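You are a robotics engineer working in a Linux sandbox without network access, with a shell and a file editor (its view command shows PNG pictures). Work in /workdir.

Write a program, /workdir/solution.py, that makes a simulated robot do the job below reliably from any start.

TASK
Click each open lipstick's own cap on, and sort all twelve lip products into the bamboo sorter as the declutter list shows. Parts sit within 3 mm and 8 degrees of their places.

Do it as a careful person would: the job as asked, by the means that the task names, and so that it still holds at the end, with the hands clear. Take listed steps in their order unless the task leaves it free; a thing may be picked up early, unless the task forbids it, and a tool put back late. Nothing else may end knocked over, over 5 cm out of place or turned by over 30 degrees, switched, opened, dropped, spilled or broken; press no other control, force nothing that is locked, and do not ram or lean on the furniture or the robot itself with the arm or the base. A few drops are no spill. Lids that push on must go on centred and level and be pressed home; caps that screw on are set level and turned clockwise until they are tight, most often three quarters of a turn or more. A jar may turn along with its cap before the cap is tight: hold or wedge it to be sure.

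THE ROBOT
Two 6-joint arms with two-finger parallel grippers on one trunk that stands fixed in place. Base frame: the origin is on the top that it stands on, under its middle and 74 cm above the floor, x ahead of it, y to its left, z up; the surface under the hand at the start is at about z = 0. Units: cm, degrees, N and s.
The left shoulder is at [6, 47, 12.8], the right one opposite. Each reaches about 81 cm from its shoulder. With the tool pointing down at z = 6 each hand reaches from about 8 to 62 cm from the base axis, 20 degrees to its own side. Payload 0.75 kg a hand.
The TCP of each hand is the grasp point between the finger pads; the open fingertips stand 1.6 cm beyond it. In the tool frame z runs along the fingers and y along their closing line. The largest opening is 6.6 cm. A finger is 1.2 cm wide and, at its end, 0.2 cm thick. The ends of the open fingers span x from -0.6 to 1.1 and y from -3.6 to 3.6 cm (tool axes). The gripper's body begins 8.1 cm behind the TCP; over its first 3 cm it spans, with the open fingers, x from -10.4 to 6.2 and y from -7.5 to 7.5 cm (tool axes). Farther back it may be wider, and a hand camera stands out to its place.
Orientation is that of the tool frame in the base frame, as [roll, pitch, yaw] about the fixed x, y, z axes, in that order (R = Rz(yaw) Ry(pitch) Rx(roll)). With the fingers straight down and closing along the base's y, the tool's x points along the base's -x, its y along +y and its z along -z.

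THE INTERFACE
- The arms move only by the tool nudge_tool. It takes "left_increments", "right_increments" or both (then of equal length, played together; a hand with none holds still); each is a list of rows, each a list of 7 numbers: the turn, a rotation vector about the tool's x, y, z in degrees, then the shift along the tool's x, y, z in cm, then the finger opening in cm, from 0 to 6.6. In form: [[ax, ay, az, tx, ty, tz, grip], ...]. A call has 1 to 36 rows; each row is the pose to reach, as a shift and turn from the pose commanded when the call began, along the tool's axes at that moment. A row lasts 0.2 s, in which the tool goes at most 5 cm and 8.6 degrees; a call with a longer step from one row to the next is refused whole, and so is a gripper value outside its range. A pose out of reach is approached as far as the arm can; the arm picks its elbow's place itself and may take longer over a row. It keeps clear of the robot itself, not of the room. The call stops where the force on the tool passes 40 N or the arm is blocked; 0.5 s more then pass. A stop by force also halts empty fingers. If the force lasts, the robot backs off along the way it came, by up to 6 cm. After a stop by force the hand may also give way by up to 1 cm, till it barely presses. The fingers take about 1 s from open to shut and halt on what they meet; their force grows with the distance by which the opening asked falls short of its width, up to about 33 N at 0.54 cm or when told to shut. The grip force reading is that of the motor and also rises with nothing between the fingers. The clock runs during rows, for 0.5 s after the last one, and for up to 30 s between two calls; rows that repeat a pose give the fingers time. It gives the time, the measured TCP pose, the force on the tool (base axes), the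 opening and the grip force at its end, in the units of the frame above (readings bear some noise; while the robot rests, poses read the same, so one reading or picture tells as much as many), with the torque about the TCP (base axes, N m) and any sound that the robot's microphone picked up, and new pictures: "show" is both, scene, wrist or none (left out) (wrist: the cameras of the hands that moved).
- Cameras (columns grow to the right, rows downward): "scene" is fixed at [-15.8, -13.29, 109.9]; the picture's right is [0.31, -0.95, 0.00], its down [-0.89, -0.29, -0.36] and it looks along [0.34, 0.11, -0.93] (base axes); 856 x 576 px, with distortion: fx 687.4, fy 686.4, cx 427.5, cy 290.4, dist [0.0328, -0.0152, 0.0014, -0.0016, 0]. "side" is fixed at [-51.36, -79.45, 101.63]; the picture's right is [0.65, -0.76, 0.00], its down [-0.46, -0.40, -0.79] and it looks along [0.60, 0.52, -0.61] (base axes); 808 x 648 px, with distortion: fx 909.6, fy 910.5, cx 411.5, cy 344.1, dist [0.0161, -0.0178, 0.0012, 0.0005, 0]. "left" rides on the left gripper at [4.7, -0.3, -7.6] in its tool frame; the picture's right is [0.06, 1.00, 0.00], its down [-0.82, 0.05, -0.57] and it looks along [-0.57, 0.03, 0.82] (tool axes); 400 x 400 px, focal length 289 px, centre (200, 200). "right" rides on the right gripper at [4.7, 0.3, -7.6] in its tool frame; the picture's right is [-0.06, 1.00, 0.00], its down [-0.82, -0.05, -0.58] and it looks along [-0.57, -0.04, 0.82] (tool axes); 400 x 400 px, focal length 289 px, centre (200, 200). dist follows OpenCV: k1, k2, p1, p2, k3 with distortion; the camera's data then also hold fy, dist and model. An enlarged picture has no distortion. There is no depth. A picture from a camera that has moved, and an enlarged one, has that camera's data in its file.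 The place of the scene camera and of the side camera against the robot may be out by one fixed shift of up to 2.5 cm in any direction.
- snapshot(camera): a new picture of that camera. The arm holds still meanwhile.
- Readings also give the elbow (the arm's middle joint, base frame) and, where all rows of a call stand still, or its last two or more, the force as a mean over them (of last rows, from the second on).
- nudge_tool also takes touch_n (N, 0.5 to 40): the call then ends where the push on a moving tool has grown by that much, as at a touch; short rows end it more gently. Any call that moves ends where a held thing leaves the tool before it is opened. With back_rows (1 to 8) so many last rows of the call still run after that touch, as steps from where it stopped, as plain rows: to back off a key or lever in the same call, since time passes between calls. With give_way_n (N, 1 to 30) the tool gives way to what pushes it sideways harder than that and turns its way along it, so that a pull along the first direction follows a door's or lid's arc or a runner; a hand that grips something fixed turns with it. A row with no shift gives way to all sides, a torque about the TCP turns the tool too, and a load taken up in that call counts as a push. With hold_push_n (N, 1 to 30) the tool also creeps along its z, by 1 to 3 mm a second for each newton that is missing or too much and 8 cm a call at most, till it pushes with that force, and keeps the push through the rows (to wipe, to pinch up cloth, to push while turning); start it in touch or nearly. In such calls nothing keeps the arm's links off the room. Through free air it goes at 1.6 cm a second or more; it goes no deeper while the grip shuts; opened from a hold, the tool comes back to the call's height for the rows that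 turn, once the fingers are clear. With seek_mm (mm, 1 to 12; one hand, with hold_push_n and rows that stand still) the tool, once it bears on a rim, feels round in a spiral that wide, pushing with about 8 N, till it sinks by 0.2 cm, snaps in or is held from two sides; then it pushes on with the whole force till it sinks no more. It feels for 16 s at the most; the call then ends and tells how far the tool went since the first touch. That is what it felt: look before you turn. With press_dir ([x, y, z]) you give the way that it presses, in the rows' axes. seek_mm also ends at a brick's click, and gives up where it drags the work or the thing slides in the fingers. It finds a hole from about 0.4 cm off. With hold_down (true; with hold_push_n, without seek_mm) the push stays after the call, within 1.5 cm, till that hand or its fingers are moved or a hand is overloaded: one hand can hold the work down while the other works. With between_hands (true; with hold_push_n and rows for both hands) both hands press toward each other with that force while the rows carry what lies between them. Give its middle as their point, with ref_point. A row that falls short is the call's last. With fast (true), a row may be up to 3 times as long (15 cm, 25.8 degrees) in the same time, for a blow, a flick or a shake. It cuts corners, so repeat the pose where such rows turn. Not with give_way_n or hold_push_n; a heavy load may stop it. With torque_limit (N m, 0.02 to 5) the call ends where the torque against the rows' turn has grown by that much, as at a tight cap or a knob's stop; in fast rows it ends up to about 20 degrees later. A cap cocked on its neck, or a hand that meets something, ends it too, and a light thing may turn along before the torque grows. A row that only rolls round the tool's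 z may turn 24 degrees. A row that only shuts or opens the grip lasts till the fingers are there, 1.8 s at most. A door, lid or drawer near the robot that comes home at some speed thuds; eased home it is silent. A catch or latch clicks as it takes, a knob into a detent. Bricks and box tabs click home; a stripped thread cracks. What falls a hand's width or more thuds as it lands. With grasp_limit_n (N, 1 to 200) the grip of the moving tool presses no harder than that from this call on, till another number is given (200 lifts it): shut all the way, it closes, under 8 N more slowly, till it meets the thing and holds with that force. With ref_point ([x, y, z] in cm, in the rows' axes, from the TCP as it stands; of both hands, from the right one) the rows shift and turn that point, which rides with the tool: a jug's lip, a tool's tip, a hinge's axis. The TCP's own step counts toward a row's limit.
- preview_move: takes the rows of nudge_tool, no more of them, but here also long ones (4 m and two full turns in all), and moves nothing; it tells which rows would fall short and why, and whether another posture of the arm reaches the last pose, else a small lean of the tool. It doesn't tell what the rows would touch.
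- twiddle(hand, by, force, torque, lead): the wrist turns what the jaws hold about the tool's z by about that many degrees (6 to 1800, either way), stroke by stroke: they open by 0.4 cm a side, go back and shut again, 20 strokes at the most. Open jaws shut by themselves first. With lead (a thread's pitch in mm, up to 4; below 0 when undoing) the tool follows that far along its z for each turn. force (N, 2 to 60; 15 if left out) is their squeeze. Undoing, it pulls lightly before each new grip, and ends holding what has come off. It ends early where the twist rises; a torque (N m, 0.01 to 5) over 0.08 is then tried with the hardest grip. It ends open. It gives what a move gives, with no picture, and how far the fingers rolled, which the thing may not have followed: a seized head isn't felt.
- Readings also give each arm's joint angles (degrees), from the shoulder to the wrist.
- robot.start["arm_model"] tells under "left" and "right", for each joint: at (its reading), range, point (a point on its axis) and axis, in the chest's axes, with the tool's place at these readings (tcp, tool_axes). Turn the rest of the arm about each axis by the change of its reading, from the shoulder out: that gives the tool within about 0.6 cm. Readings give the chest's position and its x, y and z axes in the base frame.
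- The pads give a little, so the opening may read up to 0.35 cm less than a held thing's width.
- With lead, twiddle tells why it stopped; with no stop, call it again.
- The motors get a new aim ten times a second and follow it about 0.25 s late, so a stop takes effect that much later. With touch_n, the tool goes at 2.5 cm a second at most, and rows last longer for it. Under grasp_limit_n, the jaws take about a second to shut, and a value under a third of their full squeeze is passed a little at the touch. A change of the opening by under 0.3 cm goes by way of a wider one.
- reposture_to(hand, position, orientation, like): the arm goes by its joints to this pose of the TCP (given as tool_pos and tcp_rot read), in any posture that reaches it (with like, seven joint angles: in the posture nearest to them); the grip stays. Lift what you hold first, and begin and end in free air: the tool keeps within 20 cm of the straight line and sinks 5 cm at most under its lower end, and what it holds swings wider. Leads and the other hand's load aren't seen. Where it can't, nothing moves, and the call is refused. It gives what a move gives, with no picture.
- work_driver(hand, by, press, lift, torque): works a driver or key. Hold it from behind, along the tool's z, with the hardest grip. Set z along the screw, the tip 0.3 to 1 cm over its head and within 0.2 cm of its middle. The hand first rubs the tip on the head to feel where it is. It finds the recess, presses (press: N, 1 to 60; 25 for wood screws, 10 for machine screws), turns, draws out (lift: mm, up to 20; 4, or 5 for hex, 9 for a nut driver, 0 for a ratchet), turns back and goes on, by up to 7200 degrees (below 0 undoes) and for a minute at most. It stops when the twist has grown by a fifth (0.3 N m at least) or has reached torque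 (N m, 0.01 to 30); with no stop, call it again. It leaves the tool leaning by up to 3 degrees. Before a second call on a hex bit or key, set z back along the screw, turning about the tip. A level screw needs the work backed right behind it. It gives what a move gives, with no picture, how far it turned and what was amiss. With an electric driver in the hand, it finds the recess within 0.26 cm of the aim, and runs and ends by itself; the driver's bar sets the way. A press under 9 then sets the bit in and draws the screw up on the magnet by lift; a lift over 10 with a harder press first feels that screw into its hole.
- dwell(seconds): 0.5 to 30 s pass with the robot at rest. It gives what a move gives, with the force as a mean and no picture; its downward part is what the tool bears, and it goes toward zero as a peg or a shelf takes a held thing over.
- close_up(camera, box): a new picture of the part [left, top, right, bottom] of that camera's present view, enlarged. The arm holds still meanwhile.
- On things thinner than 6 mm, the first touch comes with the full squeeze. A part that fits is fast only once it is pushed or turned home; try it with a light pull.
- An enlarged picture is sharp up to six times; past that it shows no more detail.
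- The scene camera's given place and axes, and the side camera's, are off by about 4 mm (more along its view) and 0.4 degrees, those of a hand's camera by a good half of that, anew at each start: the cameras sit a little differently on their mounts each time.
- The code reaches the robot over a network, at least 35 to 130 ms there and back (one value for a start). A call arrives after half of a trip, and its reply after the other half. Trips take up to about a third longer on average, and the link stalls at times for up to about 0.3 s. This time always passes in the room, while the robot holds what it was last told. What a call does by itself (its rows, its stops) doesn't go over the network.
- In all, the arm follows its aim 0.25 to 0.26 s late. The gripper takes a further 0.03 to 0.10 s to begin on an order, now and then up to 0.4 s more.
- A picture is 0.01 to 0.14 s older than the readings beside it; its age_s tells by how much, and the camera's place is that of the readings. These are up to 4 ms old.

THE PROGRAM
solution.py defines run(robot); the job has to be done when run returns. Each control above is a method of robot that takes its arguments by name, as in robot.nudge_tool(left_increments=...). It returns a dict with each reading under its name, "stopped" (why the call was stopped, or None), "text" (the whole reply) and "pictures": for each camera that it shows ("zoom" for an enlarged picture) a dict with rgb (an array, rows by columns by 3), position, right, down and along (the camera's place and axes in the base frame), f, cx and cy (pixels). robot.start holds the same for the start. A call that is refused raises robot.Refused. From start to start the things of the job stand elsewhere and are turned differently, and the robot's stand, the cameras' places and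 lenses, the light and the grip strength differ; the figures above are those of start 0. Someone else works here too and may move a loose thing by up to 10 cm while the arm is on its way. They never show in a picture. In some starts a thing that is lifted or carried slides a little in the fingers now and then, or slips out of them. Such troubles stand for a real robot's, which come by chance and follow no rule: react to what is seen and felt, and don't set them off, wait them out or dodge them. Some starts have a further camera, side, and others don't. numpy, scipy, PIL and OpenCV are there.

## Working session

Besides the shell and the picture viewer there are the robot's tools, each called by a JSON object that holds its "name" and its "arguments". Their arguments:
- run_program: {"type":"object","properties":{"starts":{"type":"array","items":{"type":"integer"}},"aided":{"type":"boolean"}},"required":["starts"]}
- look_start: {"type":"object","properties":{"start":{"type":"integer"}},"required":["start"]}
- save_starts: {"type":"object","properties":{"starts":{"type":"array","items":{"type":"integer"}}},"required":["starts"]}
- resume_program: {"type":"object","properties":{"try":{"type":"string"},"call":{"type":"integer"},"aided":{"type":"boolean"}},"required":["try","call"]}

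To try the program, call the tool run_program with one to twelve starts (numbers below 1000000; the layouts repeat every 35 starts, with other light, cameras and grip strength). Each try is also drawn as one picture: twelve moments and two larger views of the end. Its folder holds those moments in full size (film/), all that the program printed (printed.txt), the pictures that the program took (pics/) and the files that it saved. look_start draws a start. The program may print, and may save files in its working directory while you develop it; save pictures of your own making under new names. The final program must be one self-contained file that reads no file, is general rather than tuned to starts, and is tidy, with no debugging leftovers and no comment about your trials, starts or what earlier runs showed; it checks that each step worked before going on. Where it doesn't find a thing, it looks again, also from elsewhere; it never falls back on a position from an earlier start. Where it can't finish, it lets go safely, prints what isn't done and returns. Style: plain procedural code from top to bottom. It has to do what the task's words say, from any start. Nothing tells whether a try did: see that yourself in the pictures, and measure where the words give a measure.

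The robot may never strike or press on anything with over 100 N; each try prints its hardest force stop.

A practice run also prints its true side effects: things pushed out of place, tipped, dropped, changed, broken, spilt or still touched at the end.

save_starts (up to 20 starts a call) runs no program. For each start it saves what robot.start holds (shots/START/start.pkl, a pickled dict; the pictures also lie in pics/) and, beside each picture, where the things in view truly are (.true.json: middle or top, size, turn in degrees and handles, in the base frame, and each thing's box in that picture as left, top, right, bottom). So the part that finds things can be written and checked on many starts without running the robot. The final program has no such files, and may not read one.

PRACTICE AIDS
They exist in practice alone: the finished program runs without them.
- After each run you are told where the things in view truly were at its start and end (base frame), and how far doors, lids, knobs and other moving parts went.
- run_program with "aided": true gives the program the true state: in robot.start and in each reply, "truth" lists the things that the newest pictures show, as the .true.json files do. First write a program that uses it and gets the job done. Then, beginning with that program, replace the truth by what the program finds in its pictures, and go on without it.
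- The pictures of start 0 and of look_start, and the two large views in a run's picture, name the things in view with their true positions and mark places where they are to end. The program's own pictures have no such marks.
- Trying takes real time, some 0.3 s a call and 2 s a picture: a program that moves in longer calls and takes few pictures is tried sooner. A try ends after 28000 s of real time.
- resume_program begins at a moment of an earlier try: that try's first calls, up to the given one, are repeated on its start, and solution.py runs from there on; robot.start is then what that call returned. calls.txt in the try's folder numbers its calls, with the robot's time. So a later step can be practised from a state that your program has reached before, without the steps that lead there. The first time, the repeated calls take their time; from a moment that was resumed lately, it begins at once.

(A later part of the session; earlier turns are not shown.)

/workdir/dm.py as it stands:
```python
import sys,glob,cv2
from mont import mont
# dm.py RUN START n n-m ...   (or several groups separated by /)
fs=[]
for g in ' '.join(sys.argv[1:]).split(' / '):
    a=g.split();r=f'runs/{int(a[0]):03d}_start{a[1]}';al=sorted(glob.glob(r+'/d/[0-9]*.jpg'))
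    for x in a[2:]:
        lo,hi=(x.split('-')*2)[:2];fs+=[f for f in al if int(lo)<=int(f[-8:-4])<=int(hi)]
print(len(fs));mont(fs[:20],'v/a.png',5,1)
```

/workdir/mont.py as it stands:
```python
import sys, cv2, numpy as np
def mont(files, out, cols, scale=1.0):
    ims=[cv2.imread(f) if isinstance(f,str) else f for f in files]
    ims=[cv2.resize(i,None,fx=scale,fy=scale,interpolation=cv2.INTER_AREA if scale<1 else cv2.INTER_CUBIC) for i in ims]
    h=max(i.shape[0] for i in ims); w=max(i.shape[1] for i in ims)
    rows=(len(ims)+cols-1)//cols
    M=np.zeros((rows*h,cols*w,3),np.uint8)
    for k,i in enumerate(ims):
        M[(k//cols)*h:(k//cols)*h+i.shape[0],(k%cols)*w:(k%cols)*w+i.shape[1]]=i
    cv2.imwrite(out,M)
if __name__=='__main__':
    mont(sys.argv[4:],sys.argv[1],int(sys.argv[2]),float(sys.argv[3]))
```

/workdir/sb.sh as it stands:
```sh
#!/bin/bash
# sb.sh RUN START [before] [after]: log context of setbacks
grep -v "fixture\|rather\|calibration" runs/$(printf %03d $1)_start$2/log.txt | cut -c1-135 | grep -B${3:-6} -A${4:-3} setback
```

```bash
cd /workdir && grep -A28 "plan aqua" runs/051_start2115/log.txt | cut -c1-150 | grep -v fixture | head -70; echo; ./sb.sh 51 2120 14 22; echo; ./sb.sh 51 2123 10 22
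```

```text
[267|702] == plan aqua 1.98 right tilt 22.00 heading 30.01 [ 45.62 -28.07   2.74] -> [25.56 11.    2.35]
[271|720] locate aqua 0.83 0.65 [ 46.47 -27.54  -0.  ] moved [ 0.11  0.1  -0.  ]
[273|723] locate aqua 0.84 0.61 [ 46.45 -27.54  -0.  ] moved [-0.02 -0.    0.  ]
[276|729] grip [ 0.01 -0.07  0.  ] [ 0.09 -0.28 -0.41]
[277|732] width 1.60
[279|735] held aqua 0.75 0.77 change [-0.39  0.83  0.3  -0.08  0.02 -0.19]
[281|750] held aqua 0.66 0.82 change [ 0.35 -0.2  -0.22  0.01  0.    0.02]
[281|750] askew [ 0.49  0.17 -0.36]
[282|751] hollow [-0.08  0.11 -1.03 -0.07  0.15 -0.02] 0.57 245
[286|761] held aqua 0.65 0.79 change [ 0.13 -0.14 -0.04  0.01  0.    0.02]
[286|761] lined up [ 0.   -0.04  0.01] 1.54
[287|762] hollow [-0.04  0.14 -0.19 -0.11  0.08  0.05] 0.82 192
[288|764] push [-0.12 -0.27 -1.02] 0.28
[289|766] push [-0.14 -0.21 -0.56] 0.24
[290|767] push [-0.14 -0.28 -0.4 ] 0.50
[291|768] held aqua 0.67 0.83 change [-0.13 -3.2  -0.11  0.01  0.   -0.04]
[291|768] down [-0.13 -0.33 -0.48] 3.44
[294|775] locate aqua 0.58 0.56 [25.56 11.33  2.4 ] moved [ 0.11  0.25 -0.  ]
[294|775] == plan ruby 0.14 right tilt 0.00 heading 28.44 [ 16.65 -25.74   2.5 ] -> [25.56 -1.8   2.35]
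[296|783] locate ruby 0.83 0.70 [ 17.01 -25.54  -0.  ] moved [-0.03 -0.02 -0.  ]
[298|785] locate ruby 0.79 0.68 [ 17.03 -25.52  -0.  ] moved [ 0.02  0.02 -0.  ]
[301|791] grip [-0.01 -0.03  0.04] [0.19 0.29 0.21]
[302|793] width 1.59
[304|796] held ruby 0.69 0.83 change [ 1.21  0.62  0.46 -0.    0.01  0.03]
[306|808] held ruby 0.67 0.79 change [ 0.5   0.67  0.02 -0.02 -0.   -0.05]
[306|808] askew [ 1.42  0.1  -0.2 ]
[307|809] hollow [ 0.01  0.09 -0.17 -0.05  0.08  0.02] 0.92 216
[309|813] held ruby 0.68 0.83 change [ 0.3  -0.26 -0.04  0.   -0.    0.02]
[309|813] lined up [-0.03  0.04 -0.11] 1.28

[250|607] push [-0.02 -0.06 -1.81] 0.00
[251|608] push [ 0.   -0.04 -1.25] 0.00
[252|610] push [-0.02 -0.05 -0.79] 0.00
[253|612] push [-0.05 -0.03 -0.31] 0.00
[254|614] push [-0.02 -0.04 -0.04] 0.02
[255|615] !! nudge_tool None snap
[255|615] push [-0.03 -0.03  0.16] 0.03
[258|621] locate grape 0.78 0.71 [19.94 34.77  0.  ] moved [-0.03 -0.09  0.  ]
[258|621] == plan aqua 4.31 right tilt 12.00 heading 83.11 [ 37.62 -42.84   3.06] -> [25.56 10.99  2.35]
[261|634] locate aqua 0.87 0.74 [ 37.83 -42.06   0.4 ] moved [0.14 0.12 0.  ]
[263|637] locate aqua 0.87 0.60 [ 37.81 -42.1    0.4 ] moved [-0.02 -0.04  0.  ]
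[266|643] grip [-0.08 -0.11 -0.02] [-0.55 -0.13  0.14]
[267|646] width 1.61
[269|651] held aqua 0.83 0.80 change [ 1.02 -0.41 -0.75 -0.04  0.02 -0.19]
[269|651] setback the KEEP gloss cannot be brought to its place as it is held
[274|662] held aqua 0.80 0.80 change [ 0.15  1.15  0.07 -0.03 -0.   -0.03]
[287|698] checked aqua:held
[287|698] == plan aqua 0.06 right -> [14.  -0.5  0. ]
[290|714] push [ 0.03  0.16 -2.39] 0.00
[291|716] push [ 0.02  0.08 -1.78] 0.00
[292|718] push [-0.    0.02 -1.31] 0.00
[293|719] push [ 0.02  0.07 -0.91] 0.02
[294|720] push [ 0.04 -0.04 -0.35] 0.00
[295|722] push [ 0.04 -0.07 -0.12] 0.09
[296|723] push [ 0.01 -0.18 -0.11] 0.29
[297|724] push [ 0.01 -0.29 -0.09] 0.49
[300|730] locate aqua 0.85 0.84 [13.94 -0.24  0.  ] moved [-0.06  0.26  0.  ]
[300|730] == plan aqua 0.05 left tilt 0.00 heading -89.64 [13.93  0.21  2.5 ] -> [25.56 10.99  2.35]
[304|752] locate aqua 0.86 0.77 [13.95 -0.06  0.  ] moved [ 0.01  0.17 -0.  ]
[306|757] locate aqua 0.88 0.72 [13.91 -0.07  0.  ] moved [-0.04 -0.01  0.  ]
[309|763] grip [-0.06  0.14 -0.07] [-0.03  0.78 -0.48]
[310|765] width 1.61
[312|769] held aqua 0.74 0.70 change [-0.12  0.06 -0.41  0.02 -0.02 -0.04]
[314|778] held aqua 0.76 0.85 change [ 0.61  0.55 -0.04  0.06  0.   -0.09]
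[314|778] askew [-1.41 -0.8   0.12]
[315|780] hollow [ 0.04  0.08  0.04 -0.05 -0.06 -0.03] 0.94 235
[317|783] held aqua 0.74 0.81 change [-0.46  1.6   0.19 -0.09 -0.   -0.08]

[310|780] locate ruby 0.78 0.72 [30.63 -1.68  2.43] moved [0.09 0.04 0.  ]
[310|780] == plan amber 0.20 right tilt 0.00 heading 103.00 [ 22.44 -26.34   2.5 ] -> [ 30.59 -14.58   2.35]
[312|787] locate amber 0.85 0.83 [ 22.36 -25.87   0.  ] moved [0.03 0.03 0.  ]
[314|789] locate amber 0.87 0.81 [ 22.39 -25.87   0.  ] moved [0.02 0.   0.  ]
[316|792] grip [ 0.11  0.12 -0.05] [-0.45  0.03 -0.42]
[317|794] width 1.62
[319|797] held amber 0.19 0.27 change [ 0.23  1.79  0.52 -0.15  0.01  0.01]
[320|799] held amber 0.54 0.60 change [ 0.24 -2.02  0.41  0.54 -0.06  2.22]
[321|800] held amber 0.45 0.52 change [ 0.04  0.06  0.64 -0.05  0.02  0.3 ]
[322|801] !! nudge_tool stopped in row 1 (right hand): the held thing left the tool; the commanded pose is now the measured one None
[322|801] setback stopped in row 1 (right hand): the held thing left the tool; the commanded pose is now the measured one
[339|838] checked amber:NONE
[339|840] found scene
[339|840] == plan amber 1.30 right tilt 12.00 heading 101.92 [ 22.38 -27.23   2.66] -> [ 30.59 -14.58   2.35]
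[341|849] locate amber 0.87 0.87 [ 22.29 -26.63   0.  ] moved [ 0.04 -0.06  0.  ]
[343|852] locate amber 0.88 0.73 [ 22.33 -26.57   0.  ] moved [0.04 0.06 0.  ]
[345|855] grip [ 0.05 -0.08 -0.13] [-0.76 -0.18 -0.22]
[346|857] width 1.59
[348|861] held amber 0.81 0.79 change [ 1.24  0.34 -0.06 -0.    0.01  0.  ]
[350|871] held amber 0.64 0.84 change [-0.31  0.1   0.07  0.    0.01 -0.05]
[350|871] askew [ 0.42 -0.65 -0.36]
[351|872] hollow [ 0.01  0.09 -0.11 -0.01  0.02  0.  ] 0.91 292
[353|876] held amber 0.58 0.89 change [ 0.38 -0.49 -0.08  0.   -0.   -0.12]
[353|876] lined up [-0.05  0.04 -0.05] 0.48
[354|877] hollow [ 0.04  0.12 -0.11 -0.    0.05  0.01] 0.91 235
[355|879] push [-0.07  0.07 -0.86] 0.00
[356|880] push [ 0.   -0.02 -0.34] 0.00
[357|882] push [-0.03 -0.06 -0.2 ] 0.17
[358|884] push [-0.05 -0.07 -0.18] 0.36
[359|885] push [-0.06 -0.09 -0.16] 0.56
[360|887] held amber 0.61 0.88 change [ 0.17  0.59  0.    0.   -0.    0.01]
[360|887] down [-0.07 -0.07 -0.14] 0.85
[363|893] locate amber 0.71 0.65 [ 30.66 -14.48   2.36] moved [0.07 0.06 0.  ]
```

```bash
cd /workdir && cat > an3.py <<'E'
import glob,re,sys
names=sys.argv[1].split(',')
for f in sorted(glob.glob('runs/0[3-9]*/log.txt')):
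    L=open(f).read().splitlines();cur=None
    for i,l in enumerate(L):
        m=re.search(r'== plan (\w+) \S+ (\w+)(?: tilt (\S+))?',l)
        if m: cur=m.groups()
        if '] down ' in l and cur and cur[0] in names:
            j=i-2;P=[]
            while ' push ' in L[j] or '!!' in L[j] or ' held ' in L[j]:
                if ' push ' in L[j]: P.append(L[j].split('push ')[1])
                j-=1
            nxt=L[i+1] if i+1<len(L) else ''
            print(f[5:-8].replace('_start',':'),l.split('|')[0][1:],cur[0][:4],cur[1][0],cur[2] and cur[2][:-3],'first',P[-1] if P else '','down',l.split('down ')[1],'|',re.sub(r'\[[^]]*\] moved','',nxt.split('] ',1)[-1])[:50] if 'locate' in nxt else 'RETRY')
E
python3 an3.py aqua,ruby,amber; python3 dm.py 51 2115 286-294 317 342
```

```text
036:46 381 aqua l 0 first [ 0.05  0.06 -0.77] 0.00 down [-0.05  0.09 -0.2 ] 2.50 | locate aqua 0.81 0.75  [-0.06  0.03 -0.  ]
036:46 414 ruby r 0 first [-0.05 -0.05 -0.79] 0.18 down [ 0.08 -0.08 -0.08] 1.32 | locate ruby 0.81 0.71  [-0.07  0.08  0.  ]
036:46 444 ambe r 0 first [-0.08 -0.05 -0.75] 0.00 down [ 0.04 -0.02 -0.23] 2.30 | locate amber 0.68 0.70  [-0.06  0.    0.  ]
036:59 449 ruby r 0 first [ 0.08  0.08 -0.68] 0.00 down [-0.14 -0.1  -0.35] 2.02 | RETRY
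036:59 499 ruby r None first [ 0.07 -0.06 -0.7 ] 0.06 down [-0.13 -0.11 -0.49] 1.27 | RETRY
036:59 539 ruby r None first [-0.01  0.16 -0.32] 0.14 down [-0.18  0.03 -0.25] 2.21 | locate ruby 0.77 0.68  [-0.01  0.06  0.  ]
036:59 567 ruby l 0 first [ 0.    0.16 -1.12] 0.00 down [-0.   -0.07 -0.27] 3.52 | locate ruby 0.80 0.70  [ 0.    0.11 -0.  ]
036:59 597 ambe r 0 first [ 0.04 -0.03 -0.81] 0.00 down [-0.18 -0.1  -0.11] 0.98 | locate amber 0.75 0.68  [0.16 0.07 0.  ]
036:59 955 aqua r 22 first [ 0.11 -0.06 -0.8 ] 0.16 down [-0.02 -0.23  0.02] 2.24 | locate aqua 0.68 0.65  [0.07 0.09 0.  ]
036:59 982 aqua l 12 first [-0.03 -0.   -0.67] 0.03 down [-0.01 -0.15 -0.15] 2.68 | locate aqua 0.87 0.69  [0.04 0.1  0.  ]
036:69 341 aqua r 22 first [-0.04  0.02 -0.74] 0.00 down [-0.11 -0.11 -0.41] 1.71 | RETRY
036:69 356 aqua r 22 first [-0.02  0.04 -0.9 ] 0.00 down [ 0.01 -0.35 -0.76] 5.41 | RETRY
036:69 383 aqua r None first [-0.16  0.1  -0.09] 0.00 down [-0.07 -0.31 -0.05] 1.33 | locate aqua 0.85 0.84  [-0.02  0.06  0.  ]
036:69 408 aqua l 0 first [ 0.04  0.02 -0.91] 0.00 down [-0.01  0.06 -0.15] 2.12 | locate aqua 0.83 0.68  [-0.06  0.04  0.  ]
036:69 437 ruby r 0 first [-0.04  0.04 -0.84] 0.00 down [ 0.04 -0.08 -0.06] 1.23 | locate ruby 0.74 0.63  [-0.02  0.06 -0.  ]
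036:69 466 ambe r 0 first [ 0.02  0.06 -0.83] 0.01 down [-0.03 -0.07 -0.24] 2.68 | locate amber 0.78 0.68  [0.03 0.11 0.  ]
036:80 376 ruby r 0 first [ 0.03  0.06 -0.79] 0.00 down [-0.02  0.03  0.02] 1.21 | locate ruby 0.78 0.76  [ 0.01 -0.06 -0.  ]
036:80 400 ambe r 0 first [-0.01  0.01 -0.99] 0.00 down [-0.09 -0.07 -0.18] 3.24 | locate amber 0.67 0.74  [-0.02  0.1   0.  ]
036:80 720 aqua r 37 first [ 0.08  0.01 -0.92] 0.00 down [-0.08 -0.22 -0.55] 2.69 | RETRY
036:80 747 aqua r 37 first [ 0.   -0.   -0.84] 0.13 down [-0.06 -0.27 -0.5 ] 2.49 | RETRY
036:80 779 aqua r None first [ 0.02 -0.04 -0.81] 0.05 down [-0.11 -0.28 -0.47] 1.65 | RETRY
036:80 804 aqua r None first [-0.16  0.06 -0.19] 0.15 down [-0.21 -0.21 -0.19] 0.34 | locate aqua 0.86 0.82  [0.01 0.19 0.  ]
036:80 831 aqua l 0 first [-0.01  0.03 -0.83] 0.06 down [-0.07  0.04 -0.11] 2.45 | locate aqua 0.82 0.73  [0.11 0.01 0.  ]
040:148 345 ruby r 22 first [-0.04 -0.12 -0.87] 0.00 down [ 0.03  0.   -0.16] 1.65 | locate ruby 0.62 0.70  [-0.12 -0.12  0.  ]
040:148 381 ambe r 22 first [ 0.01 -0.03 -0.68] 0.00 down [ 0.02  0.04 -0.17] 1.74 | locate amber 0.60 0.56  [0.02 0.02 0.  ]
040:148 820 aqua l 12 first [ 0.02  0.02 -0.6 ] 0.03 down [-0.13 -0.01 -0.12] 1.69 | locate aqua 0.82 0.64  [0.11 0.09 0.  ]
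040:151 360 aqua l 0 first [-0.02  0.02 -0.78] 0.00 down [-0.02  0.02 -0.17] 2.52 | locate aqua 0.81 0.64  [ 0.05 -0.02  0.  ]
040:151 404 ruby r 0 first [ 0.02 -0.02 -0.69] 0.00 down [-0.08  0.07  0.04] 0.93 | locate ruby 0.78 0.65  [ 0.08 -0.07 -0.  ]
040:151 444 ambe r 0 first [ 0.12 -0.13 -0.84] 0.01 down [-0.2  -0.2  -0.38] 2.38 | locate amber 0.67 0.68  [ 0.12 -0.07  0.  ]
040:166 298 ruby l 12 first [ 0.03 -0.09 -0.82] 0.00 down [-0.07  0.02 -0.21] 2.12 | locate ruby 0.84 0.59  [ 0.09 -0.08  0.  ]
040:166 327 ambe r 0 first [-0.06  0.12 -0.82] 0.00 down [-0.05 -0.04 -0.11] 2.18 | locate amber 0.70 0.77  [ 0.04  0.01 -0.  ]
040:166 640 aqua r None first [-0.03 -0.08 -0.92] 0.16 down [ 0.08 -0.18 -0.38] 2.04 | locate aqua 0.75 0.70  [-0.08  0.12  0.  ]
040:173 348 aqua r 22 first [ 0.03  0.12 -0.98] 0.00 down [-0.13 -0.34 -0.56] 3.87 | RETRY
040:173 364 aqua r 22 first [-0.08 -0.02 -0.8 ] 0.19 down [-0.13  0.01 -0.2 ] 1.35 | locate aqua 0.73 0.67  [ 0.14  0.2  -0.  ]
040:173 384 aqua l 0 first [ 0.12 -0.08 -0.07] 0.00 down [ 0.12 -0.07  0.01] 1.08 | locate aqua 0.85 0.70  [ 0.02 -0.02  0.  ]
040:173 409 aqua l 0 first [ 0.02 -0.01 -0.73] 0.00 down [ 0.04 -0.1  -0.04] 1.35 | locate aqua 0.83 0.72  [ 0.05  0.1  -0.  ]
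040:173 437 ruby r 0 first [ 0.    0.03 -0.73] 0.00 down [ 0.03 -0.1  -0.24] 1.49 | locate ruby 0.75 0.64  [-0.04  0.1  -0.  ]
040:173 465 ambe r 0 first [ 0.06  0.05 -0.77] 0.00 down [-0.02 -0.01 -0.21] 3.35 | locate amber 0.71 0.67  [0.04 0.05 0.  ]
043:147 294 aqua r 22 first [-0.04 -0.03 -0.87] 0.24 down [ 0.07  0.   -0.16] 1.17 | locate aqua 0.71 0.66  [-0.09  0.03  0.  ]
043:147 318 ruby r 30 first [ 0.   -0.04 -0.74] 0.00 down [ 0.06  0.09 -0.2 ] 2.24 | locate ruby 0.63 0.59  [ 0.   -0.07  0.  ]
043:147 346 ambe r 0 first [-0.02 -0.13 -0.82] 0.00 down [ 0.09 -0.03 -0.21] 3.08 | locate amber 0.70 0.65  [-0.04  0.11 -0.  ]
043:149 324 aqua l 0 first [-0.05 -0.03 -0.68] 0.00 down [-0.14  0.05 -0.02] 0.47 | locate aqua 0.83 0.72  [ 0.02 -0.03  0.  ]
043:149 359 ruby r 0 first [ 0.05 -0.07 -0.74] 0.03 down [-0.06 -0.18 -0.45] 0.87 | RETRY
043:149 376 ruby r 0 first [ 0.04 -0.02 -0.68] 0.02 down [-0.13 -0.18 -0.45] 1.09 | RETRY
043:149 392 ruby r 0 first [ 0.07 -0.08 -0.76] 0.00 down [-0.12 -0.24 -0.52] 0.30 | RETRY
043:149 407 ruby r 0 first [-0.02  0.01 -0.85] 0.15 down [-0.16 -0.13 -0.32] 1.17 | RETRY
043:149 428 ruby r 0 first [ 0.06  0.1  -0.73] 0.00 down [ 0.1  -0.14 -0.55] 1.42 | RETRY
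043:149 481 ruby l 0 first [-0.04  0.04 -0.74] 0.02 down [ 0.01 -0.13 -0.05] 1.02 | locate ruby 0.77 0.65  [0.04 0.12 0.  ]
043:149 512 ambe r 0 first [ 0.06 -0.16 -1.01] 0.02 down [-0.09 -0.18 -0.45] 1.14 | RETRY
043:149 532 ambe r 0 first [ 0.03 -0.01 -0.74] 0.00 down [-0.22 -0.26 -0.56] 2.02 | RETRY
043:149 550 ambe r 0 first [ 0.1   0.04 -0.76] 0.00 down [-0.07 -0.07 -0.49] 0.89 | RETRY
043:149 562 ambe r 0 first [-0.01 -0.01 -0.84] 0.22 down [-0.2  -0.15 -0.74] 0.71 | RETRY
043:149 578 ambe r 0 first [-0.02 -0.09 -0.9 ] 0.00 down [-0.07 -0.15 -0.67] 1.34 | RETRY
043:149 613 ambe r None first [ 0.07  0.02 -0.8 ] 0.00 down [-0.12 -0.09 -0.55] 1.32 | RETRY
043:149 626 ambe r None first [ 0.11 -0.03 -0.86] 0.02 down [-0.05 -0.15 -0.59] 1.92 | RETRY
043:149 639 ambe r None first [-0.05 -0.06 -1.03] 0.00 down [-0.23 -0.27 -0.76] 0.86 | RETRY
043:149 656 ambe r None first [ 0.15 -0.04 -0.97] 0.00 down [-0.03 -0.2  -0.5 ] 1.67 | RETRY
043:149 669 ambe r None first [ 0.04  0.06 -0.7 ] 0.00 down [-0.06 -0.05 -0.58] 2.07 | RETRY
043:149 718 ambe r 12 first [-0.03 -0.01 -0.73] 0.01 down [-0.16 -0.06 -0.32] 1.26 | RETRY
043:149 734 ambe r 12 first [-0.06 -0.09 -0.91] 0.13 down [-0.17 -0.08 -0.47] 1.66 | RETRY
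043:149 751 ambe r 12 first [-0.04 -0.07 -0.65] 0.00 down [-0.16 -0.17 -0.57] 0.83 | RETRY
043:149 767 ambe r 12 first [ 0.01  0.04 -0.94] 0.00 down [-0.18 -0.19 -0.52] 0.85 | RETRY
043:149 785 ambe r 12 first [ 0.07  0.02 -1.04] 0.00 down [-0.01 -0.22 -0.48] 0.67 | RETRY
043:149 814 ambe r None first [ 0.06 -0.06 -0.92] 0.00 down [-0.14 -0.09 -0.53] 1.92 | RETRY
043:149 830 ambe r None first [ 0.15 -0.06 -0.7 ] 0.00 down [-0.01 -0.18 -0.45] 0.58 | RETRY
043:149 848 ambe r None first [-0.01 -0.08 -0.66] 0.00 down [-0.17 -0.22 -0.58] 1.88 | RETRY
043:149 863 ambe r None first [ 0.04  0.04 -0.74] 0.06 down [-0.13 -0.14 -0.41] 3.84 | locate amber 0.70 0.66  [0.11 0.03 0.  ]
043:150 374 ruby r 0 first [-0.01  0.11 -0.79] 0.00 down [-0.02 -0.03 -0.06] 1.20 | locate ruby 0.77 0.63  [-0.01  0.12  0.  ]
043:150 403 ambe r 0 first [ 0.    0.04 -0.73] 0.00 down [-0.03 -0.1  -0.6 ] 2.29 | RETRY
043:150 423 ambe r 0 first [ 0.03 -0.08 -0.95] 0.12 down [ 0.05 -0.36 -0.78] 2.57 | RETRY
043:150 465 ambe r None first [-0.04 -0.13 -0.89] 0.15 down [-0.01 -0.35 -0.82] 1.10 | RETRY
043:150 528 ambe r 12 first [ 0.01  0.14 -0.77] 0.00 down [ 0.08 -0.01 -0.18] 0.92 | locate amber 0.65 0.61  [-0.11  0.09 -0.  ]
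043:150 894 aqua r 22 first [-0.02  0.1  -0.59] 0.00 down [ 0.23 -0.1  -0.03] 1.46 | locate aqua 0.76 0.69  [0.02 0.01 0.  ]
043:152 270 aqua l 0 first [-0.08 -0.02 -0.83] 0.04 down [-0.06 -0.15 -0.28] 2.64 | locate aqua 0.82 0.60  [0.14 0.   0.  ]
043:152 294 ruby r 0 first [-0.05 -0.01 -0.73] 0.00 down [ 0.03 -0.05 -0.15] 1.05 | locate ruby 0.76 0.73  [-0.08  0.02 -0.  ]
043:152 322 ambe r 0 first [-0.08  0.05 -0.81] 0.00 down [ 0.   -0.   -0.58] 0.69 | RETRY
043:152 372 ambe r 12 first [-0.1   0.07 -0.94] 0.00 down [-0.04  0.01 -0.27] 1.68 | locate amber 0.80 0.58  [0.05 0.09 0.  ]
051:2115 291 aqua r 22 first [-0.12 -0.27 -1.02] 0.28 down [-0.13 -0.33 -0.48] 3.44 | locate aqua 0.58 0.56  [ 0.11  0.25 -0.  ]
051:2115 314 ruby r 0 first [ 0.03  0.04 -0.91] 0.00 down [ 0.04  0.12 -0.17] 2.54 | locate ruby 0.79 0.66  [-0.09 -0.16  0.  ]
051:2115 339 ambe r 0 first [-0.02  0.02 -0.79] 0.00 down [-0.07 -0.   -0.  ] 0.79 | locate amber 0.66 0.71  [ 0.05 -0.02  0.  ]
051:2120 322 aqua l 0 first [ 0.05 -0.07 -0.85] 0.00 down [-0.    0.02 -0.19] 2.91 | locate aqua 0.81 0.71  [ 0.06 -0.04 -0.  ]
051:2120 351 ruby r 0 first [ 0.05 -0.11 -0.85] 0.00 down [-0.04 -0.12 -0.44] 1.70 | RETRY
051:2120 368 ruby r 0 first [ 0.05  0.02 -0.71] 0.00 down [-0.01 -0.07 -0.19] 3.15 | locate ruby 0.76 0.74  [ 0.03  0.09 -0.  ]
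051:2120 397 ambe r 0 first [ 0.06 -0.09 -0.89] 0.01 down [ 0.04 -0.14 -0.26] 1.88 | locate amber 0.70 0.69  [-0.02  0.11  0.  ]
051:2122 348 aqua l 0 first [-0.06 -0.09 -0.84] 0.02 down [-0.06 -0.09 -0.07] 1.03 | locate aqua 0.77 0.77  [0.07 0.07 0.  ]
051:2122 392 ruby r 0 first [-0.06  0.05 -0.67] 0.00 down [-0.03  0.   -0.01] 5.87 | locate ruby 0.78 0.78  [ 0.05 -0.14  0.  ]
051:2122 417 ambe r 0 first [ 0.07 -0.1  -0.79] 0.06 down [-0.02 -0.14 -0.49] 2.50 | locate amber 0.70 0.75  [ 0.11  0.   -0.  ]
051:2123 281 aqua r 22 first [-0.12 -0.13 -1.  ] 0.02 down [-0.11 -0.11 -0.4 ] 3.05 | locate aqua 0.73 0.70  [ 0.13  0.04 -0.  ]
051:2123 307 ruby r 0 first [-0.04 -0.02 -0.93] 0.04 down [-0.1  -0.05 -0.1 ] 1.34 | locate ruby 0.78 0.72  [0.09 0.04 0.  ]
051:2123 360 ambe r 12 first [-0.07  0.07 -0.86] 0.00 down [-0.07 -0.07 -0.14] 0.85 | locate amber 0.71 0.65  [0.07 0.06 0.  ]
6
```

View /workdir/v/a.png

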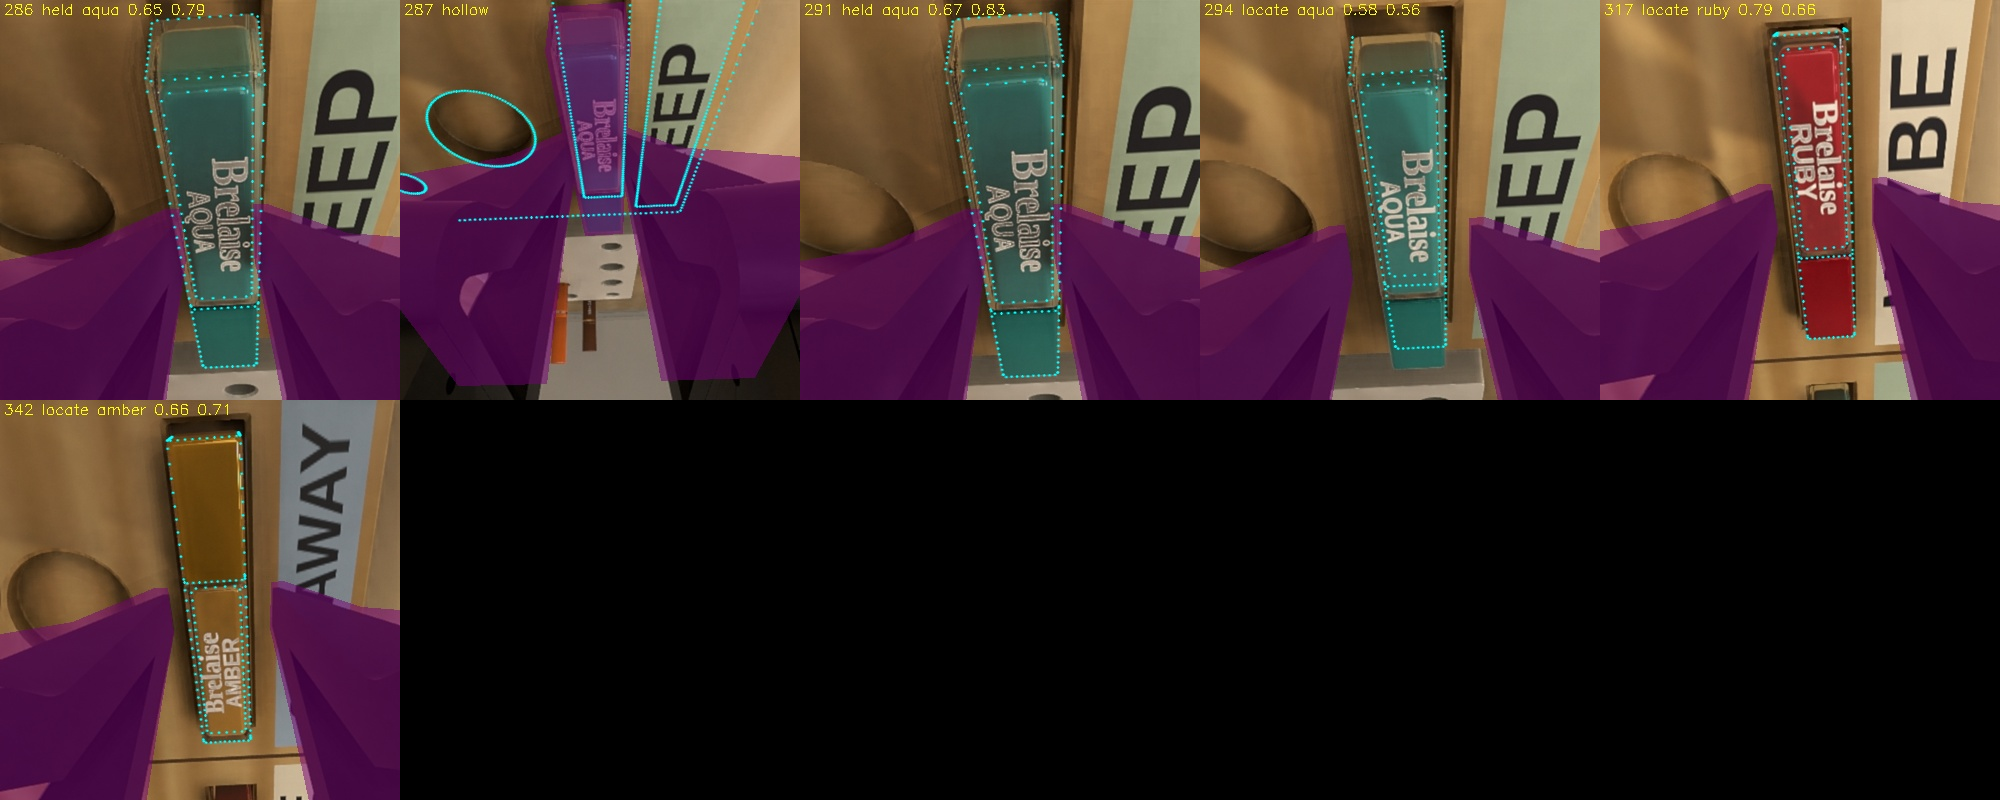

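```bash
cd /workdir && export OMP_NUM_THREADS=1 OPENBLAS_NUM_THREADS=1; python3 an3.py lemon,blueberry,lime | cut -c1-130 | awk '{print}' | tail -70; sed -n '/^def locate/,/^def forget/p;/^def set_down/,/^def click_on/p' src/70_handling.py
```

```text
036:46 477 lemo r 0 first [-0.   -0.08 -0.03] 0.00 down [ 0.15 -0.16  0.03] 0.80 | locate lemon 0.98 0.85  [-0.01 -0.01 -0.  ]
036:46 504 lemo l 0 first [ 0.02 -0.02 -1.15] 0.00 down [ 0.   -0.04 -0.09] 0.84 | locate lemon 0.93 0.86  [-0.01  0.05 -0.  ]
036:46 531 blue r 12 first [-0.03  0.03 -1.04] 0.04 down [ 0.08 -0.02 -0.09] 2.15 | locate blueberry 0.94 0.75  [0.01 0.08 0.  ]
036:46 558 lime r 0 first [ 0.02  0.01 -0.96] 0.00 down [ 0.13 -0.03 -0.09] 2.78 | locate lime 0.95 0.79  [-0.08  0.08  0.  ]
036:59 628 lemo r 30 first [-0.   -0.02 -1.22] 0.11 down [-0.16 -0.16 -0.13] 0.95 | locate lemon 0.93 0.64  [0.22 0.27 0.  ]
036:59 654 blue r 12 first [ 0.01 -0.04 -1.02] 0.00 down [ 0.   -0.01 -0.13] 1.71 | locate blueberry 0.92 0.78  [0.11 0.09 0.  ]
036:59 680 lime r 0 first [-0.04 -0.14 -1.02] 0.08 down [-0.07 -0.07 -0.1 ] 1.18 | locate lime 0.95 0.78  [ 0.11  0.07 -0.  ]
036:69 491 lemo r 30 first [ 0.01 -0.03 -0.9 ] 0.00 down [ 0.06 -0.14 -0.22] 1.43 | locate lemon 0.90 0.73  [0.13 0.29 0.  ]
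036:69 515 blue r 12 first [ 0.03  0.02 -1.13] 0.00 down [-0.04 -0.13 -0.09] 1.25 | locate blueberry 0.94 0.81  [ 0.07  0.19 -0.  
036:69 539 lime r 0 first [-0.    0.   -0.98] 0.05 down [-0.05 -0.04 -0.11] 1.58 | locate lime 0.96 0.74  [0.07 0.12 0.  ]
036:80 431 lemo r 22 first [ 0.04 -0.01 -0.86] 0.00 down [-0.06 -0.13 -0.29] 0.11 | locate lemon 0.93 0.60  [0.12 0.32 0.  ]
036:80 457 blue r 0 first [ 0.03 -0.06 -1.1 ] 0.00 down [-0.06 -0.11 -0.11] 0.43 | locate blueberry 0.95 0.81  [0.08 0.12 0.  ]
036:80 482 lime r 0 first [-0.01 -0.   -0.9 ] 0.00 down [-0.02  0.07 -0.11] 1.86 | locate lime 0.95 0.80  [0.03 0.01 0.  ]
040:148 402 lemo r 0 first [-0.17 -0.08 -0.07] 0.00 down [-0.06 -0.05  0.01] 1.29 | locate lemon 0.99 0.89  [ 0.01  0.02 -0.  ]
040:148 435 lemo l 0 first [-0.06 -0.01 -1.03] 0.12 down [-0.09  0.03  0.01] 0.75 | locate lemon 0.94 0.67  [ 0.11  0.03 -0.  ]
040:148 464 blue r 12 first [-0.06 -0.05 -1.19] 0.02 down [-0.02 -0.03 -0.04] 0.76 | locate blueberry 0.94 0.82  [ 0.07  0.07 -0. 
040:148 489 lime r 0 first [ 0.01  0.04 -1.06] 0.00 down [-0.01  0.04 -0.13] 1.25 | locate lime 0.93 0.77  [0.05 0.04 0.  ]
040:151 476 lemo r 0 first [ 0.09 -0.14 -0.15] 0.06 down [-0.09 -0.13  0.03] 0.67 | locate lemon 0.98 0.88  [ 0.01  0.01 -0.  ]
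040:151 504 lemo l 0 first [-0.02 -0.12 -0.95] 0.04 down [-0.08 -0.03 -0.05] 0.46 | locate lemon 0.94 0.71  [0.09 0.04 0.  ]
040:151 536 blue r 12 first [ 0.01 -0.02 -1.03] 0.00 down [-0.09 -0.02 -0.07] 1.33 | locate blueberry 0.91 0.82  [ 0.12  0.08 -0. 
040:151 560 lime r 0 first [ 0.03 -0.13 -0.97] 0.00 down [-0.01  0.   -0.03] 0.71 | locate lime 0.93 0.76  [ 0.02 -0.02 -0.  ]
040:166 347 lemo r 0 first [-0.16  0.1  -0.09] 0.00 down [-0.11 -0.09 -0.02] 1.48 | locate lemon 0.95 0.83  [ 0.03  0.01 -0.  ]
040:166 376 lemo l 0 first [-0.1  -0.02 -0.99] 0.00 down [-0.07 -0.02 -0.08] 0.75 | locate lemon 0.93 0.82  [0.1  0.02 0.  ]
040:166 402 blue r 22 first [-0.07  0.02 -0.94] 0.00 down [-0.05 -0.12 -0.08] 1.16 | locate blueberry 0.90 0.86  [0.15 0.18 0.  ]
040:166 427 lime r 0 first [-0.06  0.03 -1.02] 0.00 down [-0.05 -0.03 -0.12] 1.00 | locate lime 0.95 0.72  [0.08 0.07 0.  ]
040:173 494 lemo r 30 first [-0.09 -0.03 -1.23] 0.07 down [-0.1  -0.14 -0.16] 1.53 | locate lemon 0.91 0.81  [0.18 0.19 0.  ]
040:173 520 blue r 12 first [-0.06  0.01 -1.02] 0.00 down [-0.04  0.03 -0.07] 0.93 | locate blueberry 0.93 0.80  [ 0.07  0.06 -0. 
040:173 546 lime r 0 first [-0.06  0.03 -0.89] 0.00 down [-0.04  0.03 -0.07] 1.21 | locate lime 0.93 0.86  [ 0.06  0.03 -0.  ]
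043:147 371 lemo r 30 first [-0.11 -0.   -0.94] 0.00 down [ 0.04  0.08 -0.19] 1.56 | locate lemon 0.91 0.72  [0.09 0.08 0.  ]
043:147 402 blue r 0 first [ 0.01 -0.08 -1.  ] 0.08 down [ 0.06 -0.03 -0.06] 1.22 | locate blueberry 0.95 0.81  [-0.06  0.04  0.  
043:147 430 lime r 0 first [ 0.04 -0.01 -1.07] 0.00 down [ 0.06 -0.01 -0.07] 0.94 | locate lime 0.93 0.62  [-0.03  0.08 -0.  ]
043:149 894 lemo r 0 first [-0.1  -0.03 -0.02] 0.00 down [-0.24 -0.14  0.04] 1.00 | locate lemon 0.98 0.92  [ 0.02 -0.02 -0.  ]
043:149 922 lemo l 0 first [-0.03  0.   -1.  ] 0.00 down [-0.08  0.05 -0.07] 0.83 | locate lemon 0.94 0.83  [ 0.11 -0.06 -0.  ]
043:149 949 blue r 12 first [-0.05 -0.01 -1.03] 0.06 down [-0.04 -0.13 -0.09] 1.01 | locate blueberry 0.93 0.82  [ 0.1   0.15 -0. 
043:149 976 lime r 0 first [ 0.05  0.   -1.11] 0.04 down [-0.08 -0.1  -0.16] 0.96 | locate lime 0.89 0.46  [-0.06 -0.03 -0.  ]
043:150 556 lemo r 22 first [-0.08 -0.02 -1.2 ] 0.00 down [-0.03 -0.16 -0.85] 0.62 | RETRY
043:150 570 lemo r 22 first [ 0.04  0.   -0.84] 0.00 down [ 0.03 -0.18 -0.84] 0.22 | RETRY
043:150 583 lemo r 22 first [ 0.04  0.05 -0.97] 0.02 down [ 0.02 -0.1  -0.21] 0.12 | locate lemon 0.93 0.64  [0.05 0.28 0.  ]
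043:150 607 blue r 0 first [-0.1   0.01 -1.17] 0.00 down [-0.03 -0.1  -0.21] 0.65 | locate blueberry 0.95 0.74  [ 0.14  0.11 -0.  
043:150 631 lime r 0 first [-0.01 -0.03 -0.99] 0.00 down [-0.09 -0.04 -0.14] 1.82 | locate lime 0.95 0.73  [0.13 0.1  0.  ]
043:152 413 lemo r -24 first [-0.03 -0.01 -0.91] 0.00 down [ 0.04 -0.02 -0.08] 1.85 | locate lemon 0.97 1.00  [0.01 0.13 0.  ]
043:152 439 blue r 0 first [-0.01 -0.01 -1.15] 0.01 down [ 0.07 -0.01 -0.1 ] 3.09 | locate blueberry 0.96 0.83  [-0.09  0.08  0.  
043:152 465 lime r 0 first [-0.06 -0.21 -1.12] 0.13 down [ 0.04 -0.04 -0.14] 2.00 | locate lime 0.93 0.78  [-0.03  0.11  0.  ]
051:2115 369 lemo r 22 first [ 0.01  0.02 -1.05] 0.00 down [-0.08 -0.08 -0.07] 1.02 | locate lemon 0.95 0.70  [0.1 0.1 0. ]
051:2115 400 blue r 0 first [-0.02 -0.02 -1.12] 0.00 down [-0.05 -0.04 -0.05] 1.30 | locate blueberry 0.94 0.75  [ 0.03  0.05 -0. 
051:2115 426 lime r 0 first [ 0.06 -0.05 -0.98] 0.00 down [ 0.04 -0.07 -0.03] 0.87 | locate lime 0.94 0.68  [-0.03  0.04 -0.  ]
051:2120 425 lemo r 22 first [-0.   -0.14 -1.19] 0.03 down [ 0.03 -0.05 -0.14] 1.53 | locate lemon 0.93 0.74  [0.02 0.16 0.  ]
051:2120 449 blue r 0 first [ 0.02 -0.14 -1.04] 0.02 down [ 0.11  0.   -0.04] 2.34 | locate blueberry 0.96 0.87  [-0.1   0.02  0. 
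051:2120 475 lime r 0 first [ 0.03 -0.05 -1.05] 0.03 down [ 0.04 -0.07 -0.1 ] 1.44 | locate lime 0.94 0.80  [0.03 0.11 0.  ]
051:2122 441 lemo r 12 first [-0.13 -0.08 -0.14] 0.00 down [-0.18 -0.2   0.05] 0.58 | locate lemon 0.97 0.82  [-0.05  0.02 -0.  ]
051:2122 486 lemo l 12 first [-0.03 -0.01 -0.94] 0.00 down [-0.09 -0.02 -0.13] 1.60 | locate lemon 0.88 0.81  [ 0.18 -0.06  0.  ]
051:2122 513 blue r 12 first [ 0.05  0.02 -1.13] 0.03 down [ 0.06 -0.08 -0.06] 0.82 | locate blueberry 0.93 0.77  [-0.03  0.13 -0.
051:2122 540 lime r 0 first [ 0.09 -0.05 -1.04] 0.00 down [ 0.11 -0.06 -0.09] 3.40 | locate lime 0.95 0.78  [-0.04  0.09 -0.  ]
051:2123 389 lemo r 30 first [-0.02 -0.04 -0.83] 0.00 down [-0.01 -0.17 -0.11] 0.94 | locate lemon 0.90 0.80  [0.12 0.2  0.  ]
051:2123 413 blue r 12 first [ 0.02 -0.03 -1.07] 0.00 down [-0.01 -0.06 -0.1 ] 1.86 | locate blueberry 0.95 0.83  [0.04 0.09 0.  ]
051:2123 437 lime r 0 first [-0.    0.05 -0.92] 0.00 down [ 0.03  0.12 -0.11] 2.98 | locate lime 0.96 0.77  [ 0.03 -0.1   0.  ]
def locate(side, thing, span):
    """Finds a thing anew with the hand's camera, within span of where it should be.

    Its colour or a clear outline must prove it. With a narrow span, just after it was seen or held,
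    a fainter outline will do.
    """
    view = look_at(side, bounds(thing['shape'], thing['pose'], span + 0.8))
    score, share, T = refit(view, thing, thing['pose'], span)
    trace('locate', thing, view, T, score, share)
    mistaken = span > 1 and rather_lipstick(view, thing, T)
    if mistaken:
        lipstick_of(thing)['pose'] = T
    proven = score > CLEAR and share > 0.3 or score > FAINT and share > 0.4 or share > (0.52 if span < 1 else 0.7)
    if mistaken or not proven or span > 1 and off_colour(view, thing, T):
        forget(thing)
        raise Setback(f"{thing['name']} is not where it was")
    thing['pose'] = righted(view, thing['shape'], T)
    if thing['pose'] is not T:
        raise Setback(f"{thing['name']} lies the other way round")


def forget(thing):
def set_down(side, goal):
    """Puts the held thing on the table or into a hollow, and checks that it stays there."""
    thing, top, rise = W['held'][side], ground(goal[:3, 3]), 0.0
    depth = max(0, top - goal[2, 3])
    for _ in range(5):
        carry_over(side, goal, depth + 2.0)
        aim = sight_hollow(side, goal, rise) if sunk(goal) else goal
        if not line_up(side, aim, depth + 0.6, 0.08 if sunk(goal) else 0.3):
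            continue
        if sunk(goal):
            aim = sight_hollow(side, goal, rise)
            if norm(foot_offset(side, aim)[:2]) > 0.13 and not line_up(side, aim, depth + 0.6, 0.08):
                continue
        height = push_down(side, aim, -0.1, 0.45) if sunk(goal) else push_down(side, aim, 0.15, 0.3)
        sight_held(side)
        trace('down', foot_offset(side, aim), askew(side, aim))
        height = (height - foot_offset(side, aim)[2]) / 2
        if height < drop_allowed(side, depth) and askew(side, aim) < (7 if sunk(goal) else 4):
            let_go(side, aim if sunk(goal) else shifted(aim, -foot_offset(side, aim) * [1, 1, 0]))
            return locate(side, thing, 0.5 if sunk(goal) else 0.9)
        thing['misses'] += 1
        if 0.75 * depth < height < depth + 0.5:  # it stands on the rim
            rise = aim[2, 3] + height - top
        lift(side, max(1.0, depth + 1.5 - height))
        sight_held(side)
    raise Setback(f"{thing['name']} does not go into its place")


def click_on(side, lipstick):
```

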